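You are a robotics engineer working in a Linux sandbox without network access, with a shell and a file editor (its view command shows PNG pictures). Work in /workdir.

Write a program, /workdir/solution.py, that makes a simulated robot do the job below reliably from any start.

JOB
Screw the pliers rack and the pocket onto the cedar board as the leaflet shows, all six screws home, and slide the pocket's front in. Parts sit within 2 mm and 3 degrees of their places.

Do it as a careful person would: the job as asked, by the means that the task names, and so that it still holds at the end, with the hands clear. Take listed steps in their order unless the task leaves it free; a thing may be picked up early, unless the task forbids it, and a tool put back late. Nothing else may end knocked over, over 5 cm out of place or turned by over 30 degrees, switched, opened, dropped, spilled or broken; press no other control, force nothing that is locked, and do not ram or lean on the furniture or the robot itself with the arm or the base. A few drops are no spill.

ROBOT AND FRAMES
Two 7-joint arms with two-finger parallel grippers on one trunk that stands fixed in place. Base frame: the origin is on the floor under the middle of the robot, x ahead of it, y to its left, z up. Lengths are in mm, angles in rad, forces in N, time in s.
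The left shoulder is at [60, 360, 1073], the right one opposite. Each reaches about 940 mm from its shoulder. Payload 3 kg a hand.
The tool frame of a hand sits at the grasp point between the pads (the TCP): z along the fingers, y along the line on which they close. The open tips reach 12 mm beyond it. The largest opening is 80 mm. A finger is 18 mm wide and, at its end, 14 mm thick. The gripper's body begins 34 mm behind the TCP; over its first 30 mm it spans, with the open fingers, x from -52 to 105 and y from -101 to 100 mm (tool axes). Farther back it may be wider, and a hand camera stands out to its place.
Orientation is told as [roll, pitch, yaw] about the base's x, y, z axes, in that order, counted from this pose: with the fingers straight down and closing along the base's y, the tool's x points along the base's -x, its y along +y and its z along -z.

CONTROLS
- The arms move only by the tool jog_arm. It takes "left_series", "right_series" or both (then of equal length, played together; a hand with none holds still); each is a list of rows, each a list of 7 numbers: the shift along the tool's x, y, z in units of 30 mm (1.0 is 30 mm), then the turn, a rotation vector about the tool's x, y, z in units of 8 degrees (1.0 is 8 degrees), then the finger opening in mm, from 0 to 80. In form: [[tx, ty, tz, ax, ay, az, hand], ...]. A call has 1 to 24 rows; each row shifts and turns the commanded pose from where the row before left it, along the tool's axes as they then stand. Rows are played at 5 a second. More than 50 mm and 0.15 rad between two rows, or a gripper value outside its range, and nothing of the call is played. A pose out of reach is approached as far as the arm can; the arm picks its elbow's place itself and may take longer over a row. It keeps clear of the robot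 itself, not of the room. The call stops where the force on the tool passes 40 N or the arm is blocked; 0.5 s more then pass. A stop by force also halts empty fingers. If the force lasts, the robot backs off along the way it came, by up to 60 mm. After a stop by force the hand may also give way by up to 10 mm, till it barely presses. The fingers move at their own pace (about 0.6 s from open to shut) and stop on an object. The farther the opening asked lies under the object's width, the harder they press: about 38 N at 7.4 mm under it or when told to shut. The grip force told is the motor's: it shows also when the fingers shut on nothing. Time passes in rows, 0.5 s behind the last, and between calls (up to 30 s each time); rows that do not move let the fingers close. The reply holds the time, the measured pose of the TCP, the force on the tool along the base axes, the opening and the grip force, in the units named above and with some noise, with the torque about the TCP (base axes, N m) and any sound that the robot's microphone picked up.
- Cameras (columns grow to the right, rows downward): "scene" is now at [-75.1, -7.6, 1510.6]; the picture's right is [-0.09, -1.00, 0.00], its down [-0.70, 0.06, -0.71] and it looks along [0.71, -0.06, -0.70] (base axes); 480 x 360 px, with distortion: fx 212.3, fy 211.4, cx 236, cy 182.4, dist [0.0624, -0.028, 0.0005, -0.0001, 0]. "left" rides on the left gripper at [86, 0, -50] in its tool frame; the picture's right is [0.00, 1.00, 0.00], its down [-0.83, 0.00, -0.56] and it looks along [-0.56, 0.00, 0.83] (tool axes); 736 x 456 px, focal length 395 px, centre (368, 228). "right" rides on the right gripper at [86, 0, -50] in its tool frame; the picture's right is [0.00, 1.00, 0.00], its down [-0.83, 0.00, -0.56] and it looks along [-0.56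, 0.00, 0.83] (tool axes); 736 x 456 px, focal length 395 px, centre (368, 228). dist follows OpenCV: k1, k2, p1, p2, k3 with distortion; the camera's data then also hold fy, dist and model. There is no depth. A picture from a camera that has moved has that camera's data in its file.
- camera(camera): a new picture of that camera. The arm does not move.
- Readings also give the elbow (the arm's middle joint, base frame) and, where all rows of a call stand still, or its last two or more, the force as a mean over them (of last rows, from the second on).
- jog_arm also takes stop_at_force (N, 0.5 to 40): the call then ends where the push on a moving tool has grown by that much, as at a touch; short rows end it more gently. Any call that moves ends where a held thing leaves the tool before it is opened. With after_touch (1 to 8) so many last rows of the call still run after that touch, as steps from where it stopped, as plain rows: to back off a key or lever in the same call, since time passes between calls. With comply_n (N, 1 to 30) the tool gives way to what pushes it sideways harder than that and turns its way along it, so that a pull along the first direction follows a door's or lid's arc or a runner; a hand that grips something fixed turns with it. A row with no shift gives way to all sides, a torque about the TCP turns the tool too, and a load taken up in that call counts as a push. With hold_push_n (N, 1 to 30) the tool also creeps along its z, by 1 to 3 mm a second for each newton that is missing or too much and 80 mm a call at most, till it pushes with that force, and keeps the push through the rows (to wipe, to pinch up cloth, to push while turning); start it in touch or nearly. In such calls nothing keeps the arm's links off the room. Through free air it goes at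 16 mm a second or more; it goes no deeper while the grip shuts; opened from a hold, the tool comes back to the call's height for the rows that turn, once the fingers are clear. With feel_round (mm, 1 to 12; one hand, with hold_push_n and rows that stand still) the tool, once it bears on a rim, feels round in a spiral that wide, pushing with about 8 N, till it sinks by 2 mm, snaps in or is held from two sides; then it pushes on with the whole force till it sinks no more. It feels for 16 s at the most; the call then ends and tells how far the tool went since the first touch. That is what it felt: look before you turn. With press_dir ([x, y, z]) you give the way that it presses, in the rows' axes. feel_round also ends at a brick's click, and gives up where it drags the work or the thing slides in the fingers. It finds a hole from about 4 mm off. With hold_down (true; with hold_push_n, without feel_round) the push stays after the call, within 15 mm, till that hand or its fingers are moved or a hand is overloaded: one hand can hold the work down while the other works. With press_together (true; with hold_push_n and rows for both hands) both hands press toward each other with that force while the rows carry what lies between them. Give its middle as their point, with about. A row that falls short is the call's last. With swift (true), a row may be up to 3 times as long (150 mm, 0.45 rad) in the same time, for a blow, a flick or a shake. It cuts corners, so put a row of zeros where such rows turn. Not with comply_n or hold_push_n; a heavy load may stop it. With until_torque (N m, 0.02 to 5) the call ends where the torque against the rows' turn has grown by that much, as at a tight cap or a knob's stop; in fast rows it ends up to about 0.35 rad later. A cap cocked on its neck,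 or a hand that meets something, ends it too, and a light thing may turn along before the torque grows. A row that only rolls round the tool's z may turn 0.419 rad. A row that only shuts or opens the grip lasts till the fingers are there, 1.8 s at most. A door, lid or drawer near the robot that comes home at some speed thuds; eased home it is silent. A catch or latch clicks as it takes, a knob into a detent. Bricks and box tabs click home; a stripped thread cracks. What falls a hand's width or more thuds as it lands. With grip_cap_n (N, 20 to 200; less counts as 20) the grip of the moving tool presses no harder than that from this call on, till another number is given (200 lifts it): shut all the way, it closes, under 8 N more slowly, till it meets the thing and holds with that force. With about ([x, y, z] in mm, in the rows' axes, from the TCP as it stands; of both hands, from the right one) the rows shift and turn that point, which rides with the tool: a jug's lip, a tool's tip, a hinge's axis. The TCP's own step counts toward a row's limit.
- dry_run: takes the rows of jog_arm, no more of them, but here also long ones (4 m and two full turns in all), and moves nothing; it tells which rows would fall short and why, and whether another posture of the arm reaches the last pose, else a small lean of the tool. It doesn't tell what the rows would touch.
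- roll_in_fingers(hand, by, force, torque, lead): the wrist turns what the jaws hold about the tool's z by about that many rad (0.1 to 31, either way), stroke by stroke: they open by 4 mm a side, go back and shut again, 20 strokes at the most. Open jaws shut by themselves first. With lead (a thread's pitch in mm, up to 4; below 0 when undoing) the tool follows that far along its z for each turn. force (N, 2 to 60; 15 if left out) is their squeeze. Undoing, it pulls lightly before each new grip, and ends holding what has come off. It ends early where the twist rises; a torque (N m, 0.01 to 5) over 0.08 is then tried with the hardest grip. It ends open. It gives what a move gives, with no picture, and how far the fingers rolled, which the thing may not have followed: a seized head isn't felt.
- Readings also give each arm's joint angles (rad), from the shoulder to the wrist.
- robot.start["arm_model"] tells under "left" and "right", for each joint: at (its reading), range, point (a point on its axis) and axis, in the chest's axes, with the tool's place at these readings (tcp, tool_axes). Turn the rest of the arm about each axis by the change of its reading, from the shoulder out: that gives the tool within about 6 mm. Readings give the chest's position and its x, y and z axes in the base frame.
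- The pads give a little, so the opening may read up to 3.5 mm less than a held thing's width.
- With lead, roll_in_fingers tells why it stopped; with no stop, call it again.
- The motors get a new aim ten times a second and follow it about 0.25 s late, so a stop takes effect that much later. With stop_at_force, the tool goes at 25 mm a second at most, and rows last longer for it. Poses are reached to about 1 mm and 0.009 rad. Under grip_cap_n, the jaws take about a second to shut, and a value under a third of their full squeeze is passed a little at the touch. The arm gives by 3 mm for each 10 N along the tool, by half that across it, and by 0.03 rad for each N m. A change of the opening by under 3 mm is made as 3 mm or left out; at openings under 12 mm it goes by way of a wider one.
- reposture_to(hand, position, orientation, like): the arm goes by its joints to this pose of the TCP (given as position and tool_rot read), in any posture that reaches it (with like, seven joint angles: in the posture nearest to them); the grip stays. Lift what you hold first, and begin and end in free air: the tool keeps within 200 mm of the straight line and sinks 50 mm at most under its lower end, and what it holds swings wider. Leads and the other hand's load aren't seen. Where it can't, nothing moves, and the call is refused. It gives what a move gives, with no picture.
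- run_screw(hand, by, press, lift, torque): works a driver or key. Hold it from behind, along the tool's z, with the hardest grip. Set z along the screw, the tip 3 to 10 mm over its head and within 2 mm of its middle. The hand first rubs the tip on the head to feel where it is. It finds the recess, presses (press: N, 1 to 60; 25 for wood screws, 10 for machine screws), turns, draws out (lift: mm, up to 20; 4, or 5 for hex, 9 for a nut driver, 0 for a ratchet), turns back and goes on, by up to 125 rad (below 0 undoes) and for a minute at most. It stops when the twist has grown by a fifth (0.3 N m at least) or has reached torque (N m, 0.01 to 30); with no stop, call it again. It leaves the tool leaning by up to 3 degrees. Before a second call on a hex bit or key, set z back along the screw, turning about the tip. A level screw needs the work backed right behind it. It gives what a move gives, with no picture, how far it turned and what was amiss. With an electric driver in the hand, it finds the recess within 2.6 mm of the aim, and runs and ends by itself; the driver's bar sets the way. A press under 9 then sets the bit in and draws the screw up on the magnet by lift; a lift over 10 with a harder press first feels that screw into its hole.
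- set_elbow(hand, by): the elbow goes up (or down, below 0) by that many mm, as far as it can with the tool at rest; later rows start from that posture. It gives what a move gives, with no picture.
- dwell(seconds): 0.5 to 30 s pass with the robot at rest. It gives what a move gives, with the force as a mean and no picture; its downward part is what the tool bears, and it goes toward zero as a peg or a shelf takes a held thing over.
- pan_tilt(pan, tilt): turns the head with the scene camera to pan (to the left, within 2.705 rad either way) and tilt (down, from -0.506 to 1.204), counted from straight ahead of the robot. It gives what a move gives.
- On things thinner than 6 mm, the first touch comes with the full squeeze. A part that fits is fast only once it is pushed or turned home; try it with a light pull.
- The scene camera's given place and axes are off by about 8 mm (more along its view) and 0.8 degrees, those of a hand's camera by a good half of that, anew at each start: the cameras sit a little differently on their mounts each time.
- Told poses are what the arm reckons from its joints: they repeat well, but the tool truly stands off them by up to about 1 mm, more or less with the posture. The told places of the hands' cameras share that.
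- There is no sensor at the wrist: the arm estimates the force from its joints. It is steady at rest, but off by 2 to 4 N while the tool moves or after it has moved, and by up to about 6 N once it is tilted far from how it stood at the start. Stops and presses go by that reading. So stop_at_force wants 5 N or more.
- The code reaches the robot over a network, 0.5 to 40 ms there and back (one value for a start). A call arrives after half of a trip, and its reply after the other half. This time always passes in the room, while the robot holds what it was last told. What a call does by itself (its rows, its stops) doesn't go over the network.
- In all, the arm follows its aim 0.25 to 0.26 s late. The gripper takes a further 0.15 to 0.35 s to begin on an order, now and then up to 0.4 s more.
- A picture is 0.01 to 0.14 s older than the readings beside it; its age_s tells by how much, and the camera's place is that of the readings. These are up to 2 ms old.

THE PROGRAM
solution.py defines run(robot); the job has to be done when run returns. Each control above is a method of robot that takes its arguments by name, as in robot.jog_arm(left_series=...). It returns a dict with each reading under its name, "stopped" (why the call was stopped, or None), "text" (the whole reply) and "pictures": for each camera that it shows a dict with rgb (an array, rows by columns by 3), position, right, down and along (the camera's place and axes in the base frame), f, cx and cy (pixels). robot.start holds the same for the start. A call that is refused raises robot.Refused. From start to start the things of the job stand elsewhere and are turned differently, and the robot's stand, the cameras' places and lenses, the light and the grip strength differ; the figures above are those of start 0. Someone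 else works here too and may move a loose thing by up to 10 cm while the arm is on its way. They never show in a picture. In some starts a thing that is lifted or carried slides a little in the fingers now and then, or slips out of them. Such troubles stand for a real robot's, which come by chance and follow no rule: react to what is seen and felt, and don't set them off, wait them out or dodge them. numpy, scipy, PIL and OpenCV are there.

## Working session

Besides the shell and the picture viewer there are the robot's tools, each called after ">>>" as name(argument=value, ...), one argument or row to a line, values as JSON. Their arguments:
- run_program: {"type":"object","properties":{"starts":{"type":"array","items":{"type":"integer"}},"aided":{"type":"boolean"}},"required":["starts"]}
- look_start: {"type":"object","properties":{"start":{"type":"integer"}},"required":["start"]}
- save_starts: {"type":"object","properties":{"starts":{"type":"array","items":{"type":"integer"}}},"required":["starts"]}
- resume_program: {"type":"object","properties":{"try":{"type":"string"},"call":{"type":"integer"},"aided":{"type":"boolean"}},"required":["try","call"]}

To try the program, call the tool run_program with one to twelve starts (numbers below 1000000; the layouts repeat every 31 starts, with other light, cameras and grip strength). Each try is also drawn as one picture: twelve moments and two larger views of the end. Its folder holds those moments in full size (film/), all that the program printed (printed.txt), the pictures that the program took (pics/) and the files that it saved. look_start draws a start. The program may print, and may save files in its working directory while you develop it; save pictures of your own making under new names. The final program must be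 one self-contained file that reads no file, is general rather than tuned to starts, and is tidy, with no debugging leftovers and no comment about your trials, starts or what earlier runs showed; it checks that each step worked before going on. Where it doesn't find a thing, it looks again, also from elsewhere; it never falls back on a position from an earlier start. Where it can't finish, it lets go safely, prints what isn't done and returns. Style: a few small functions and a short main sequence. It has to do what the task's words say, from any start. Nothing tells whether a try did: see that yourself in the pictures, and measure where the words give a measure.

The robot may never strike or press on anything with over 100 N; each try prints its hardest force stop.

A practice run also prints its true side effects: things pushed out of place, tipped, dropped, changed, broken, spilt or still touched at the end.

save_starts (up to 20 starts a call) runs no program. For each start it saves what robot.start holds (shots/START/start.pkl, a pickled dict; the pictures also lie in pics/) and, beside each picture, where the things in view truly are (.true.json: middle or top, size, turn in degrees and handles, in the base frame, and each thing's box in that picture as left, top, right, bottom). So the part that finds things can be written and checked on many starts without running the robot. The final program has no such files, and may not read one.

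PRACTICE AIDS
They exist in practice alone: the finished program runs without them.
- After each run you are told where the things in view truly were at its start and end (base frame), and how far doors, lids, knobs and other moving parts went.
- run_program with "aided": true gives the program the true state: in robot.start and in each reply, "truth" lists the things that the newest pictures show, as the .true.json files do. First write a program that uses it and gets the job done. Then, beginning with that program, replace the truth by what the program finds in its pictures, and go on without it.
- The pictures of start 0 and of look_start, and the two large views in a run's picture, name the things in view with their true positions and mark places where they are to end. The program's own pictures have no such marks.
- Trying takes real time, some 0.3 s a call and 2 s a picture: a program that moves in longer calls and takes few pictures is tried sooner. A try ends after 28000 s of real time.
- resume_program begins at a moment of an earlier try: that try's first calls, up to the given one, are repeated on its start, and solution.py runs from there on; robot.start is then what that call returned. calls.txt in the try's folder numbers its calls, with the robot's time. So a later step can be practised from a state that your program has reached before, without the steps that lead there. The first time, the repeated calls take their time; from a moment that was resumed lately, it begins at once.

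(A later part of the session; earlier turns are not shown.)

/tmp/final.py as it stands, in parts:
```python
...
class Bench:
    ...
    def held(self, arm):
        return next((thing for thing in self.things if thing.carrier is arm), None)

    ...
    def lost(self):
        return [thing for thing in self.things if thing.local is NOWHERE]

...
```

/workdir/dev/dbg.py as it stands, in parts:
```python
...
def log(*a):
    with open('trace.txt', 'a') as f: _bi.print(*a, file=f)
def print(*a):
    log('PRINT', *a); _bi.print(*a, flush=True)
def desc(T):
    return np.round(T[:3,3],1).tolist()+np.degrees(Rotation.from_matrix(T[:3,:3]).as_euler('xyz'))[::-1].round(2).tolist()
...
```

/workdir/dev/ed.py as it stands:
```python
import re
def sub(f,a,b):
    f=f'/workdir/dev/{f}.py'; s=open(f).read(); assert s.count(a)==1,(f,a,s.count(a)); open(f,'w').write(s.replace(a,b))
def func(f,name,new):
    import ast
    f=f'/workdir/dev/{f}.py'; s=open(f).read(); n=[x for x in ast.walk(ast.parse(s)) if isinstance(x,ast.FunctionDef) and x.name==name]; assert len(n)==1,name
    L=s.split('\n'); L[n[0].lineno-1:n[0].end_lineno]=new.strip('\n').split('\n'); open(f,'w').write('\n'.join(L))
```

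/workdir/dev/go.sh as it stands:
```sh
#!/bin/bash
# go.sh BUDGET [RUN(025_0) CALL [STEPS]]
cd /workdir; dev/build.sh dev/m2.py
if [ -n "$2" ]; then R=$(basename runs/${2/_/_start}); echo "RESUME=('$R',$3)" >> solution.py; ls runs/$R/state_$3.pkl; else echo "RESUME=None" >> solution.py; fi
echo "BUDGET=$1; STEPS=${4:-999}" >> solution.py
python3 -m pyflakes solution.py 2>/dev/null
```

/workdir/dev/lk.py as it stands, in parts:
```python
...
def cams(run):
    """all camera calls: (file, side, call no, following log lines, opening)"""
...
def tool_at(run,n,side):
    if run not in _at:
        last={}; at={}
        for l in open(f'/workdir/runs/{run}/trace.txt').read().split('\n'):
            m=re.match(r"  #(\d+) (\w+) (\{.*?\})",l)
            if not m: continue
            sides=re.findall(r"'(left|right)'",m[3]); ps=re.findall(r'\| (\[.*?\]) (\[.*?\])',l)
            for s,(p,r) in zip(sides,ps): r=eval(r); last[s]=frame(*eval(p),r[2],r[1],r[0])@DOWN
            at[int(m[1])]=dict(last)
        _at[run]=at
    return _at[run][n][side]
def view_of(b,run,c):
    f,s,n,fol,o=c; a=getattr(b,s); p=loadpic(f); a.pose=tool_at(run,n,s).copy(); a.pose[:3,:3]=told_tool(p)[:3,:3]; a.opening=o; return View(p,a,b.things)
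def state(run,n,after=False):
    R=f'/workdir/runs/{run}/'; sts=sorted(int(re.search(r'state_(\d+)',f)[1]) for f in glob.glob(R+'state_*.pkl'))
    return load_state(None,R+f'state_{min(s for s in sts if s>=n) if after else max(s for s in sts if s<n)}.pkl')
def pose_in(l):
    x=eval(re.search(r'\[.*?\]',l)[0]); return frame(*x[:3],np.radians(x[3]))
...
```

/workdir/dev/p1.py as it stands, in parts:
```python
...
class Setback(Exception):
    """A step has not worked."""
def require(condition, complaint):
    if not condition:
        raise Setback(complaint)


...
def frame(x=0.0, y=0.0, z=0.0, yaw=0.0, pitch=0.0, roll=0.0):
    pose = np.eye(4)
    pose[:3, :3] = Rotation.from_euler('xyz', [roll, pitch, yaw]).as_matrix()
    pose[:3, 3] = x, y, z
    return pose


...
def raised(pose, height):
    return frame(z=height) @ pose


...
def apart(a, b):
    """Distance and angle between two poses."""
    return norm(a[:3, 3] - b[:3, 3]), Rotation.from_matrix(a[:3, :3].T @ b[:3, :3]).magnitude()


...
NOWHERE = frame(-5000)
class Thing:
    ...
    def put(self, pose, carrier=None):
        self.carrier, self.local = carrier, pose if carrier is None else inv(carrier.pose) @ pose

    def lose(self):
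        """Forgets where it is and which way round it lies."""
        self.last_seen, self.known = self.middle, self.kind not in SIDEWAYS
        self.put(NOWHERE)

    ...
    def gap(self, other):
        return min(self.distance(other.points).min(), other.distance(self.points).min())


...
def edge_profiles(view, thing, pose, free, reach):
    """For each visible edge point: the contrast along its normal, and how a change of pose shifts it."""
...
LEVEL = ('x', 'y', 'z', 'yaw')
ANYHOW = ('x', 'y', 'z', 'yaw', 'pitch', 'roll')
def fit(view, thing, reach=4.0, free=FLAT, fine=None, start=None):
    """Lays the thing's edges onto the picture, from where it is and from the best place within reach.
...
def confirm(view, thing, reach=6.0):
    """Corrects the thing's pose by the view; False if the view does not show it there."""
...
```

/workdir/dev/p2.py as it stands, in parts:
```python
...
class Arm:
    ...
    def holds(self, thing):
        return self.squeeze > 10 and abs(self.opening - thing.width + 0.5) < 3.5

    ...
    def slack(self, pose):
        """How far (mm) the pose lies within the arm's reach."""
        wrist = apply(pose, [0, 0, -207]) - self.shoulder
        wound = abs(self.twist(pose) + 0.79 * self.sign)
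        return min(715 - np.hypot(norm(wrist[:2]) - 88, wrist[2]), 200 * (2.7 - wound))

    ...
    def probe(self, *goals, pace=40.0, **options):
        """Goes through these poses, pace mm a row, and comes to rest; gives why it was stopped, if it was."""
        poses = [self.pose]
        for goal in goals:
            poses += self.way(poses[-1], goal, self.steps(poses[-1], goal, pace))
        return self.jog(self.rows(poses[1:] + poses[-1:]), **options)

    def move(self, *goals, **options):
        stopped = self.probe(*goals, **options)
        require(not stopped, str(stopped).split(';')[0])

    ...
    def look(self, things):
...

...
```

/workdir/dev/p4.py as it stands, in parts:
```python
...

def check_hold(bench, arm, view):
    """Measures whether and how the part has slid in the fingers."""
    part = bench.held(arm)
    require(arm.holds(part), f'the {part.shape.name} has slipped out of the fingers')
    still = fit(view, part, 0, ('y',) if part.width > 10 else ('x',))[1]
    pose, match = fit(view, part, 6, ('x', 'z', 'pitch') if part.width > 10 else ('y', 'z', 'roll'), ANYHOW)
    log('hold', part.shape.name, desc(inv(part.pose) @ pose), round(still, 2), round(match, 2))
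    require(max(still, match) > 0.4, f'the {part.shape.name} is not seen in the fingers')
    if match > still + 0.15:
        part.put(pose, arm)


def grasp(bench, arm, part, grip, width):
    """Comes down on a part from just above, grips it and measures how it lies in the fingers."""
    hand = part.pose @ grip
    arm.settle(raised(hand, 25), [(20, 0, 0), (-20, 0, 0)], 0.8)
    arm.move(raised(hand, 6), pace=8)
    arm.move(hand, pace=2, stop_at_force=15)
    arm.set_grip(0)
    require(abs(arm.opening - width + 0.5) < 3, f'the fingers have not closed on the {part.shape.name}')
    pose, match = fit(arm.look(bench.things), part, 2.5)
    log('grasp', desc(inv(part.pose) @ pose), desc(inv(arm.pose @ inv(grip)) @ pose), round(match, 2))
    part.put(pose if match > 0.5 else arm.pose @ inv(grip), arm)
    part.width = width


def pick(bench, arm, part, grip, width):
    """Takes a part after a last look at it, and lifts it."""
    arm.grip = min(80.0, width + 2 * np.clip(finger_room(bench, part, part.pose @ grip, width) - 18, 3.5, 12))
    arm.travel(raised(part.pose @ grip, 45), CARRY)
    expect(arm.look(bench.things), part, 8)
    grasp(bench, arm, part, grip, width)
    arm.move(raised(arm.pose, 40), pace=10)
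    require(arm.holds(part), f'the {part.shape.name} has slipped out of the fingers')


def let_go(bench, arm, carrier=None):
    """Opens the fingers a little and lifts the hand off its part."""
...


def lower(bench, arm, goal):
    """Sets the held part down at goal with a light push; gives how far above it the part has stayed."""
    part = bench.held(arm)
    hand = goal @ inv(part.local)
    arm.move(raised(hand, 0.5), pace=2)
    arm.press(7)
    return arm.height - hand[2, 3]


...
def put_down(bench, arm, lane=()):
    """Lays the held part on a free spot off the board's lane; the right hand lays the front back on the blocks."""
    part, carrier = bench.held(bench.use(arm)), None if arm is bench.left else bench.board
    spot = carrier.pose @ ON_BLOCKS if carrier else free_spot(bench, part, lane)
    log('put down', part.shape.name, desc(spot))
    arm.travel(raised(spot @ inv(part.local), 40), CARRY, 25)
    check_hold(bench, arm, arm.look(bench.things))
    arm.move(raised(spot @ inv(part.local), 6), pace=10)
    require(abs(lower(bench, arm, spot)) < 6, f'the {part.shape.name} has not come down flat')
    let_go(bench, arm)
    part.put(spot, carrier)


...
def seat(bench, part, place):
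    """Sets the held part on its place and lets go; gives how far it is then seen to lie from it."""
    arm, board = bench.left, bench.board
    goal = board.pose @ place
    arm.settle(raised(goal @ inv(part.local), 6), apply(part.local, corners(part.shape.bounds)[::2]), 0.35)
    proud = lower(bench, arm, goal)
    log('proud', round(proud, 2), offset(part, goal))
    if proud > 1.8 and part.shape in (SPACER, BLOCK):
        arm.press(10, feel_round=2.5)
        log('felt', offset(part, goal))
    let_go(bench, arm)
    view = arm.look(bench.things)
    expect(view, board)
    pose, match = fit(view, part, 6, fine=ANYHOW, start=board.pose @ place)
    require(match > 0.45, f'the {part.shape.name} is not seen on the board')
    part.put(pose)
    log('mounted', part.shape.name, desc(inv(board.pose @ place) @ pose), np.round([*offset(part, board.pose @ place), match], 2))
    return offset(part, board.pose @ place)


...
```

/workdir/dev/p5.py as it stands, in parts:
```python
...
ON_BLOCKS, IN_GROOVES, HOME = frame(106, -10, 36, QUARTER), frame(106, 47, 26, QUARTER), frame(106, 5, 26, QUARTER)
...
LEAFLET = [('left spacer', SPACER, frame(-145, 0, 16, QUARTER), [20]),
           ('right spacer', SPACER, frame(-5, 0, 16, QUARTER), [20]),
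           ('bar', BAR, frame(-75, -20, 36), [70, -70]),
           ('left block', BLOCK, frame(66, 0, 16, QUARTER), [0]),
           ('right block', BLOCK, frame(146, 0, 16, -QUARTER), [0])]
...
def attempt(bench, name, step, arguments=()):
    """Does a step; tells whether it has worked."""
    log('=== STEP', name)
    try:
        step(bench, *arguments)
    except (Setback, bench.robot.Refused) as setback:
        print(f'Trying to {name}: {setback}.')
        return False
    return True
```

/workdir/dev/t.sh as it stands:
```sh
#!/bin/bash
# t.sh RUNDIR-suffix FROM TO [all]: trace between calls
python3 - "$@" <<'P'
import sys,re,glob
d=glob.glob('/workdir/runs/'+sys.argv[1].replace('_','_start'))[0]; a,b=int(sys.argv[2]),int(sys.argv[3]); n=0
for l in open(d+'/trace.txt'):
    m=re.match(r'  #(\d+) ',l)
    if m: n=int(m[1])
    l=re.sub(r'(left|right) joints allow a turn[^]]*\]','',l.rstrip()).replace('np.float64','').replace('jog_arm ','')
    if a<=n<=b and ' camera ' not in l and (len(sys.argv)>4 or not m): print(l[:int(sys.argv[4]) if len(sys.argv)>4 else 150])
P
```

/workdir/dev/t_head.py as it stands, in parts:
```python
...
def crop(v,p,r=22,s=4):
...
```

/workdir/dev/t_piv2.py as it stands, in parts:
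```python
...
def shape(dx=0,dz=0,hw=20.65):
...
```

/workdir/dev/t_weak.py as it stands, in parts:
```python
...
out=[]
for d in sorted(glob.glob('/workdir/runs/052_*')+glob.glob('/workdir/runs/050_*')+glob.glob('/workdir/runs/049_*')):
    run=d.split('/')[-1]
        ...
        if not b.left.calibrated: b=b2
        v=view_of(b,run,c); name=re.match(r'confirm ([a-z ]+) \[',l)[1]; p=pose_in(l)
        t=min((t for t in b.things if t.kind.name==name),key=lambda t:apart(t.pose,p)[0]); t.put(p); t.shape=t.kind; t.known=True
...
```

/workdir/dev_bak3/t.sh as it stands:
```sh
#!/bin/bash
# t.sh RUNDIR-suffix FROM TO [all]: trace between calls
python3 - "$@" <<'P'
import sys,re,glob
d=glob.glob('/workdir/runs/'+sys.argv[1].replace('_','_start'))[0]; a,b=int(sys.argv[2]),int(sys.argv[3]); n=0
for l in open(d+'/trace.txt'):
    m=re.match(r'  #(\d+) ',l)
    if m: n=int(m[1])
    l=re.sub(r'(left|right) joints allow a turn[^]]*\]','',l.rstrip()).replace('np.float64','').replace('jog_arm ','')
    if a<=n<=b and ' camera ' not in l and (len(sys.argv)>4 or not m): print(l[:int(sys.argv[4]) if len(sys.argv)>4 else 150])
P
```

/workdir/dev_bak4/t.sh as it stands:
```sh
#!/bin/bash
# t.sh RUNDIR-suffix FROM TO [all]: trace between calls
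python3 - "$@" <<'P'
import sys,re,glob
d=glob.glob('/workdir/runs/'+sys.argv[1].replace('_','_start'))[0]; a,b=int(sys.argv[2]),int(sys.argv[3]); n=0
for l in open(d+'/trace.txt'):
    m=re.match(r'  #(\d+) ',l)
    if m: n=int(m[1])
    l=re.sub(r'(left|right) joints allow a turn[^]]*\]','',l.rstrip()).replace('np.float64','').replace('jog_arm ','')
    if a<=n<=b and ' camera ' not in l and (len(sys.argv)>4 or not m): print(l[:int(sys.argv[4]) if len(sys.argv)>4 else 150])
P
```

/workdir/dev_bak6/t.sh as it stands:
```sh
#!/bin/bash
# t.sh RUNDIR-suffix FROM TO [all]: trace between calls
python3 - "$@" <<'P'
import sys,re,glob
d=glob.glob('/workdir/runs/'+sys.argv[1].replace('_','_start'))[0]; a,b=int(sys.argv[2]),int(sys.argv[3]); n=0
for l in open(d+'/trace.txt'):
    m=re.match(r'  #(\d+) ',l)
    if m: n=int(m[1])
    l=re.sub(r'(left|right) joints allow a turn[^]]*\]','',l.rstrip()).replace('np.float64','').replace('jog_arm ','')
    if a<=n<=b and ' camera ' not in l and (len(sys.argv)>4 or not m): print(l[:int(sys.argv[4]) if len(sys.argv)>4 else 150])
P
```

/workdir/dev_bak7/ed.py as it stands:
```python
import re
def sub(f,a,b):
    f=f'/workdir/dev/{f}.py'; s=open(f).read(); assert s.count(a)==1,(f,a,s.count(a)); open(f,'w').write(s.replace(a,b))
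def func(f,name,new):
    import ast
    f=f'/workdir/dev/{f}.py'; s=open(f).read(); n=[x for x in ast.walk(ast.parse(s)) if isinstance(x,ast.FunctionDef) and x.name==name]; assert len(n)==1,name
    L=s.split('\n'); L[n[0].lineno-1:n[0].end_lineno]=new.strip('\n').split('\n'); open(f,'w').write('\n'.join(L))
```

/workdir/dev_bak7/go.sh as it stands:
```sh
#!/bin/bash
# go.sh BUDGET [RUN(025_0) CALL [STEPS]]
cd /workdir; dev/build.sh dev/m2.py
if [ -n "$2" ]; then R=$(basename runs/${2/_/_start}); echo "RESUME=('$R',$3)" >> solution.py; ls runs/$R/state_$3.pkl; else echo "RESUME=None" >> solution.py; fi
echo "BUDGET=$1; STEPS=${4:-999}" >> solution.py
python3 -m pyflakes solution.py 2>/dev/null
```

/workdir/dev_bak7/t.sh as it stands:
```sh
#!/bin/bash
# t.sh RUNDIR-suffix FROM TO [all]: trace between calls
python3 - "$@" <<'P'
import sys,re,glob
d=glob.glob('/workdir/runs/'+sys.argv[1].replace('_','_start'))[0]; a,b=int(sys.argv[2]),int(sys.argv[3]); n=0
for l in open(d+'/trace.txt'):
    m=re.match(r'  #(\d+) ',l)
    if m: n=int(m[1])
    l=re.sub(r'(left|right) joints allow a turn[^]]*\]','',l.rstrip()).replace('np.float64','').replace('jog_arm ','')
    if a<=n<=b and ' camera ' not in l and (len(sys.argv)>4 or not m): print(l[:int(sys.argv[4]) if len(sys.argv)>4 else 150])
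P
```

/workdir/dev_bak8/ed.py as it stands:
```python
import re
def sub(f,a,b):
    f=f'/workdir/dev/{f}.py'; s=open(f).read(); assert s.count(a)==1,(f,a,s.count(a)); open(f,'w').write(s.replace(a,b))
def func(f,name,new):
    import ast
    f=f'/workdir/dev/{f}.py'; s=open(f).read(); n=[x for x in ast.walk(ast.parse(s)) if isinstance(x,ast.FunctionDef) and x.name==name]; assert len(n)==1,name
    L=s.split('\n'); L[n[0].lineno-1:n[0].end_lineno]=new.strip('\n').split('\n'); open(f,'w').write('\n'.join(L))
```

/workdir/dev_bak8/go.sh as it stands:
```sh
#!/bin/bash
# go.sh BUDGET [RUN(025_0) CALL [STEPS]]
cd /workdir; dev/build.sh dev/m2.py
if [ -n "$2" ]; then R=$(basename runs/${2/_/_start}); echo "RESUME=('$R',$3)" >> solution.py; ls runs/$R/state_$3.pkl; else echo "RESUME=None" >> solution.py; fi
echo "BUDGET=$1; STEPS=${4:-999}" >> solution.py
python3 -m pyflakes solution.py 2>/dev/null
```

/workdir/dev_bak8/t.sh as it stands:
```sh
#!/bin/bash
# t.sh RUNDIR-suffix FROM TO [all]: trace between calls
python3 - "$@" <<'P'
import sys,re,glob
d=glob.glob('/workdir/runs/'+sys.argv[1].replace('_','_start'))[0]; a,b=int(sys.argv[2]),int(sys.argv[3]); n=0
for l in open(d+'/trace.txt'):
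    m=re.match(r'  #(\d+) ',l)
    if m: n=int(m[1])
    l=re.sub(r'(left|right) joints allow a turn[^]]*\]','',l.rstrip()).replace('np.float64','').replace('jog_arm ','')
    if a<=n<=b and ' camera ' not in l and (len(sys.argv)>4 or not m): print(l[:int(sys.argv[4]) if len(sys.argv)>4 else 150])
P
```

View /workdir/pics/m.png

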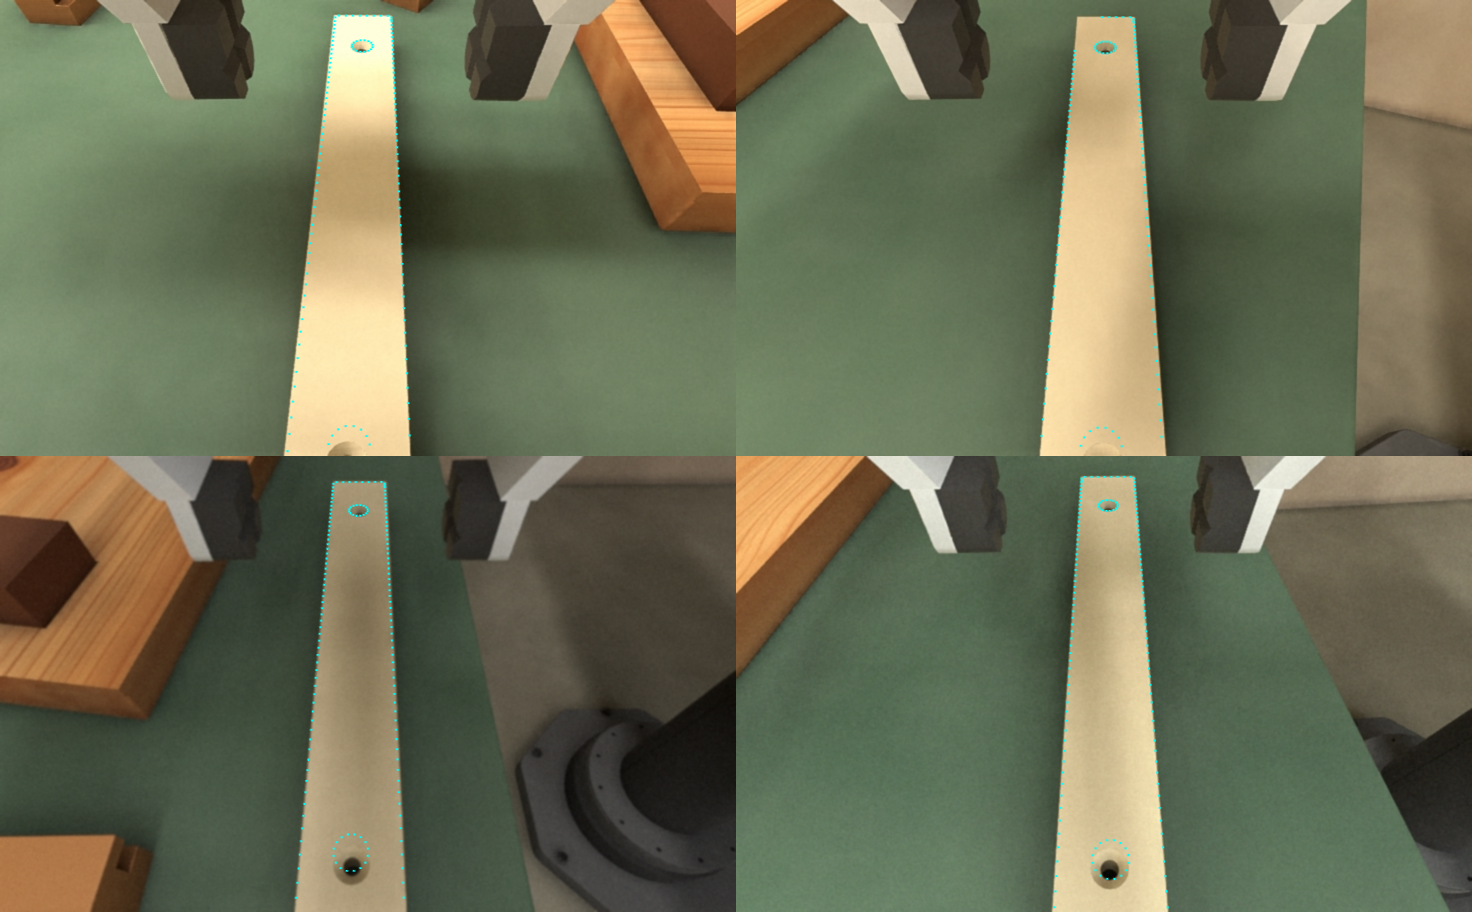

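```bash
cd /workdir/dev; python3 - <<'P'
from ed import *
func('p1','expect','''
def insist(found, thing):
    """A thing that is not found where it should be counts as lost."""
    if not found:
        thing.lose()
        raise Setback(f'the {thing.shape.name} is not where it should be')


def expect(view, thing, reach=6.0):
    insist(confirm(view, thing, reach), thing)


def ends_match(view, thing):
    """The share of its crosswise edges that have contrast near them: long edges also fit a thing shifted along them."""
    pose = fit(view, thing, 0, LEVEL)[0]
    contrast, shifts, _ = edge_profiles(view, thing, pose, ('x',), 2.5)
    offsets = np.abs(np.arange(contrast.shape[1]) - contrast.shape[1] // 2) / 2
    met = (contrast * (offsets <= 1 + 2.5 * np.abs(shifts))).max(1) > 0.03
    log('ends', round(np.abs(shifts[met]).sum() / (np.abs(shifts).sum() + 1), 2))
    return np.abs(shifts[met]).sum() / (np.abs(shifts).sum() + 1)
''')
func('p4','check_hold','''
def check_hold(bench, arm, view):
    """Measures whether and how the part has slid in the fingers; False if the view does not show it there."""
    part = bench.held(arm)
    require(arm.holds(part), f'the {part.shape.name} has slipped out of the fingers')
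    still = fit(view, part, 0, ('y',) if part.width > 10 else ('x',))[1]
    pose, match = fit(view, part, 6, ('x', 'z', 'pitch') if part.width > 10 else ('y', 'z', 'roll'), ANYHOW)
    log('hold', part.shape.name, desc(inv(part.pose) @ pose), round(still, 2), round(match, 2))
    if match > max(0.4, still + 0.15):
        part.put(pose, arm)
    return max(still, match) > 0.4
''')
sub('p4','''    part.put(pose if match > 0.5 else''','''    insist(match > 0.25, part)
    part.put(pose if match > 0.5 else''')
sub('p4','''    expect(arm.look(bench.things), part, 8)
    grasp''','''    view = arm.look(bench.things)
    insist(confirm(view, part, 8) and ends_match(view, part) > 0.5, part)
    grasp''')
sub('p4','''    arm.move(raised(hand, 0.5), pace=2)
''','''    arm.probe(raised(hand, 0.5), pace=2, stop_at_force=20)
''')
sub('p4','''    check_hold(bench, arm, arm.look(bench.things))
    arm.move(raised(spot @ inv(part.local), 6), pace=10)
    require(abs(lower(bench, arm, spot)) < 6, f'the {part.shape.name} has not come down flat')
    let_go(bench, arm)
    part.put(spot, carrier)''','''    seen = check_hold(bench, arm, arm.look(bench.things))
    if seen:
        arm.probe(raised(spot @ inv(part.local), 6), pace=10)
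    flat = abs(lower(bench, arm, spot)) < 6
    let_go(bench, arm)
    part.put(spot, carrier)
    insist(seen and flat, part)''')
sub('p4','''    check_hold(bench, arm, view)
    expect(view, board)
    if arm.slack(board.pose @ place @ turn @ inv(part.local)) < -4:
        put_down(bench, arm)
        raise Setback(f'the {shape.name} has turned in the fingers')
''','''    require(check_hold(bench, arm, view), f'the {shape.name} is not seen in the fingers')
    expect(view, board)
    require(arm.slack(board.pose @ place @ turn @ inv(part.local)) > -4, f'the {shape.name} has turned in the fingers')
''')
sub('p4','''    require(match > 0.45, f'the {part.shape.name} is not seen on the board')
    part.put(pose)
''','''    part.put(pose)
    insist(match > 0.45 and ends_match(view, part) > 0.4, part)
''')
sub('p5','''        check_hold(bench, arm, arm.look(bench.things))
        hands''','''        require(check_hold(bench, arm, arm.look(bench.things)), 'the front is not seen in the fingers')
        hands''')
P
cat > t_weak3.py <<'P'
from lk import *
import collections
res=collections.defaultdict(list)
for d in sorted(glob.glob('/workdir/runs/052_*')+glob.glob('/workdir/runs/050_*')+glob.glob('/workdir/runs/049_*')):
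    run=d.split('/')[-1]; C=cams(run)
    for i,c in enumerate(C):
        ml=[l for l in c[3] if l.startswith('mounted')]
        nxt=i+1<len(C) and C[i+1][3] and C[i+1][3][0].startswith('grasp') and c[3] and c[3][0].startswith('confirm') and not ml
        if not ml and not nxt: continue
        b=state(run,c[2])
        if not b.left.calibrated: b=state(run,c[2],after=True)
        v=view_of(b,run,c)
        if ml:
            L=open(d+'/trace.txt').read().split(f'  #{c[2]} camera')[0]; step=L.split('=== STEP ')[-1].split('\n')[0]
            place=ON_BLOCKS if 'front' in step else [p for n,s,p,h in LEAFLET if step.endswith(n)][0]
            b.board.put(pose_in(c[3][0])); name=re.match(r'mounted ([a-z ]+) \[',ml[0])[1]
            x=eval(re.search(r'\[.*?\]',ml[0])[0]); t=[t for t in b.things if t.kind.name==name and t.carrier is not b.board][0]; t.shape=t.kind
            best=max((fit(v,t,6,fine=ANYHOW,start=b.board.pose@place@frame(yaw=y)) for y in ((0,np.pi) if 'bar' in name else (0,))),key=lambda f:f[1]); t.put(best[0])
        else:
            l=c[3][0]; name=re.match(r'confirm ([a-z ]+) \[',l)[1]; p=pose_in(l)
            if 'SIDE' in l or name=='board': continue
            t=min((t for t in b.things if t.kind.name==name),key=lambda t:apart(t.pose,p)[0]); t.put(p); t.shape=t.kind
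            for o in b.things:
                if o is not t and o.carrier is None and o.local is not NOWHERE and t.gap(o)<0 and o is not b.board: o.put(NOWHERE)
        try: res[name,'seat' if ml else 'pick',c[1]].append((round(ends_match(v,t),2),run[4:],c[2]))
        except Setback: pass
for k,v in sorted(res.items()): print(k,len(v),[(float(a),b,c) for a,b,c in sorted(v)[:4]])
P
time python3 t_weak3.py
```

```text
('grooved block', 'pick', 'left') 92 [(0.83, 'start190', 302), (0.86, 'start185', 82), (0.9, 'start158', 91), (0.9, 'start214', 78)]
('grooved block', 'seat', 'left') 56 [(0.91, 'start187', 365), (0.92, 'start158', 411), (0.92, 'start180', 406), (0.92, 'start180', 469)]
('pliers bar', 'pick', 'left') 49 [(0.0, 'start186', 36), (0.7, 'start163', 34), (0.85, 'start179', 337), (0.86, 'start161', 52)]
('pliers bar', 'seat', 'left') 36 [(0.87, 'start179', 403), (0.9, 'start174', 205), (0.91, 'start163', 198), (0.91, 'start166', 217)]
('pocket front', 'pick', 'left') 41 [(0.84, 'start192', 442), (0.89, 'start200', 427), (0.9, 'start200', 442), (0.95, 'start158', 468)]
('pocket front', 'pick', 'right') 27 [(0.96, 'start202', 467), (0.96, 'start215', 507), (0.97, 'start167', 492), (0.98, 'start158', 504)]
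('pocket front', 'seat', 'left') 28 [(0.85, 'start200', 458), (0.89, 'start200', 473), (0.91, 'start192', 463), (0.98, 'start166', 431)]
('spacer', 'pick', 'left') 98 [(0.77, 'start170', 177), (0.88, 'start199', 51), (0.89, 'start215', 33), (0.91, 'start165', 36)]
('spacer', 'seat', 'left') 58 [(0.9, 'start170', 294), (0.9, 'start178', 111), (0.9, 'start180', 158), (0.9, 'start215', 155)]
real	0m24.138s
user	0m42.589s
sys	0m0.646s
```

```bash
cd /workdir/dev; python3 - <<'P'
from ed import *
sub('p4','ends_match(view, part) > 0.5,','ends_match(view, part) > 0.55,')
sub('p4','ends_match(view, part) > 0.4,','ends_match(view, part) > 0.55,')
P
cat > endpics.py <<'P'
import glob,sys
from PIL import Image
ims=[]
for s in sys.argv[1:]:
    d='/workdir/runs/'+s.replace('_','_start')
    fs=sorted(glob.glob(d+'/pics/*.png'),key=lambda f:int(f.split('/')[-1].split('_')[0]))
    ims.append((Image.open(fs[-1]).convert('RGB').resize((420,260),Image.LANCZOS),Image.open(sorted(glob.glob(d+'/film/*.png'))[-1]).convert('RGB').crop((190,110,490,270)).resize((488,260),Image.LANCZOS)))
c=2 if len(ims)>3 else 1; W=Image.new('RGB',(908*c,260*((len(ims)+c-1)//c)))
for i,(a,b) in enumerate(ims): W.paste(a,(908*(i%c),260*(i//c))); W.paste(b,(908*(i%c)+420,260*(i//c)))
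W.save('/workdir/pics/m.png')
P
python3 endpics.py 052_202; cd ..; dev/go.sh 12; grep -h "stopped" runs/052_start200/trace.txt | grep -v "changed by as much" | cut -c1-420; cp -r dev dev_bak9
```

```text
  #330 jog_arm {'left': 3} t=550.5 | [661.2, -69.3, 771.0] [0.0, 0.005, -0.223] F[-0.1, -1.7, 1.5] T[-0.01, -0.14, 0.11] o35.6 g0.1 J[0.6, 1.0, 0.0, 1.3, -0.0, 0.8, 0.4] left joints allow a turn about the tool's z of: [4.363, -1.92] stops so far: 1, the hardest at 40 N stopped in row 1 (left hand): the force on the tool passed its limit at 40 N (the readings are from after the stop); the commanded pose is now the mea
  #433 jog_arm {'left': 6} t=721.0 | [698.2, 374.3, 786.3] [-0.002, -0.005, 0.435] F[0.3, -0.4, -1.6] T[0.12, -0.08, 0.13] o48.8 g0.1 J[0.2, 0.7, -0.2, 1.8, 0.3, 0.6, 0.2] left joints allow a turn about the tool's z of: [4.538, -2.269] stops so far: 1, the hardest at 40 N stopped in row 4 (left hand): the held thing left the tool; the commanded pose is now the measured one
PRINT Trying to fetch the front: stopped in row 4 (left hand): the held thing left the tool.
```

View /workdir/pics/m.png

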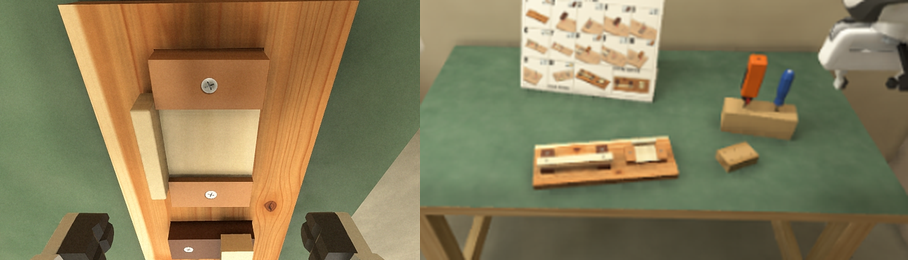

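```bash
cd /workdir; dev/t.sh 052_200 322 334 235; grep -h "passed its limit" runs/0[45]*/trace.txt | grep -v PRINT | cut -c1-150; grep -c "passed its limit" runs/0[45]*/trace.txt | grep -v ":0"
```

```text
  #322 {'left': 5} t=524.4 | [659.5, -74.0, 780.1] [-0.005, 0.002, -0.224] F[0.0, -1.1, 0.1] T[0.18, -0.04, 0.15] o25.6 g34.0 J[0.6, 1.0, 0.0, 1.3, -0.0, 0.8, 0.4] 
   settle [ 0.53  0.22 -0.43] 0.07
  #323 {'left': 4} t=525.8 | [659.7, -74.1, 779.6] [-0.005, 0.002, -0.224] F[0.0, -0.6, 0.9] T[-0.01, 0.03, 0.15] o25.6 g34.0 J[0.6, 1.0, 0.0, 1.3, -0.0, 0.8, 0.4] 
   settle [0.33 0.32 0.07] 0.07
  #324 {'left': 5} t=527.3 | [660.6, -73.6, 779.4] [-0.005, 0.002, -0.224] F[-0.8, -0.6, 1.2] T[-0.05, -0.12, 0.27] o25.6 g33.9 J[0.6, 1.0, 0.0, 1.3, -0.0, 0.8, 0.4] 
   settle [-0.57 -0.18  0.27] 0.07
  #325 {'left': 5} t=528.8 | [659.7, -73.4, 778.8] [-0.005, 0.002, -0.224] F[-0.4, -0.2, -0.5] T[0.06, -0.11, 0.21] o25.6 g33.3 J[0.6, 1.0, 0.0, 1.3, -0.0, 0.8, 0.4] 
   settle [ 0.33 -0.38  0.87] 0.07
  #326 {'left': 5} t=530.4 | [660.3, -73.7, 780.1] [-0.005, 0.002, -0.224] F[0.5, -0.6, 0.5] T[0.0, 0.0, 0.09] o25.6 g34.4 J[0.6, 1.0, 0.0, 1.3, -0.0, 0.8, 0.4] 
   settle [-0.27 -0.08 -0.43] 0.07
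  #327 {'left': 4} t=531.7 | [660.0, -74.0, 776.6] [-0.005, -0.005, -0.22] F[-1.7, 1.0, 4.6] T[-0.06, 0.08, 0.17] o25.6 g34.2 J[0.6, 1.0, 0.0, 1.3, -0.0, 0.8, 0.4] 
  #328 {'left': 3, 'hold_push_n': 7, 'press_dir': [0.0, 0.0, 1.0]} t=532.8 | [659.9, -74.0, 776.5] [-0.005, -0.007, -0.22] F[-2.5, 1.9, 6.5] T[-0.05, 0.03, 0.2] o25.6 g33.9 J[0.6, 1.0, 0.0, 1.3, -0.0, 0.8, 0.4] 
proud 2.83 ((0.34155320992006705), (2.966507457271632))
  #329 {'left': 3, 'hold_push_n': 10, 'press_dir': [0.01, 0.0, 1.0], 'feel_round': 2.5} t=549.5 | [660.7, -70.4, 773.0] [-0.003, 0.005, -0.229] F[-5.5, -0.8, 8.3] T[-0.07, -0.31, -0.01] o25.6 g34.3 J[0.6, 1.0, 0.0, 1.3, -0.0, 0.8, 0.4]
felt ((3.6595231356607787), (0.9005409524808101))
  #330 {'left': 3} t=550.5 | [661.2, -69.3, 771.0] [0.0, 0.005, -0.223] F[-0.1, -1.7, 1.5] T[-0.01, -0.14, 0.11] o35.6 g0.1 J[0.6, 1.0, 0.0, 1.3, -0.0, 0.8, 0.4]  stops so far: 1, the hardest at 40 N stopped in row 1 (left hand): the f
  #331 {'left': 5} t=552.1 | [661.1, -69.1, 821.5] [-0.002, 0.005, -0.223] F[0.8, -0.3, -0.7] T[0.07, -0.02, -0.07] o35.6 g0.0 J[0.6, 0.9, 0.0, 1.3, -0.0, 0.9, 0.4]  stops so far: 1, the hardest at 40 N
confirm board [676.5, -6.8, 739.8, -103.51] [3.56 0.02 0.84 0.49]
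mounted grooved block [0.6, 0.3, -0.4, 0.36, -0.08, 0.32] [0.89 0.51 0.92]
STATE 332
=== STEP drive a screw of the left block
  #333 {'left': 19} t=556.8 | [559.9, 449.2, 1080.5] [0.002, -0.002, 0.0] F[0.1, -1.3, 0.2] T[0.15, 0.0, 0.1] o35.6 g0.2 J[0.1, -0.1, -0.3, 2.2, -0.0, 1.1, -0.1]  stops so far: 1, the hardest at 40 N
  #334 {'right': 10} t=559.3 | [500.5, -195.9, 1041.0] [0.003, -0.309, 0.033] F[-0.3, -1.7, -1.1] T[0.17, 0.02, -0.09] o42.0 g34.1 J[0.1, -0.3, 0.3, 2.6, -0.0, 0.6, 0.4]  stops so far: 1, the hardest at 40 N
  #295 jog_arm {'right': 4} t=437.0 | [669.9, -4.8, 1033.9] [-0.002, -0.316, 0.525] F[-0.5, 0.4, -0.3] T[-0.02, 0.04, 0.12] o42.0 g45.0 J[0.3, 0.4, 0.
  #95 jog_arm {'left': 4, 'right': 4, 'hold_push_n': 10} t=161.2 | [629.7, 174.5, 772.1] [0.002, -0.002, 0.074] F[0.8, -0.5, -0.9] T[-0.09, 0.12, 0.08
  #120 jog_arm {'left': 4, 'right': 4, 'hold_push_n': 10} t=203.6 | [620.2, 178.1, 772.0] [0.0, 0.0, 0.068] F[0.1, -0.7, 0.5] T[0.1, -0.04, -0.07] o9.
  #330 jog_arm {'left': 3} t=550.5 | [661.2, -69.3, 771.0] [0.0, 0.005, -0.223] F[-0.1, -1.7, 1.5] T[-0.01, -0.14, 0.11] o35.6 g0.1 J[0.6, 1.0, 0.0, 1
runs/041_start131/trace.txt:1
runs/049_start179/trace.txt:4
runs/052_start200/trace.txt:1
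```

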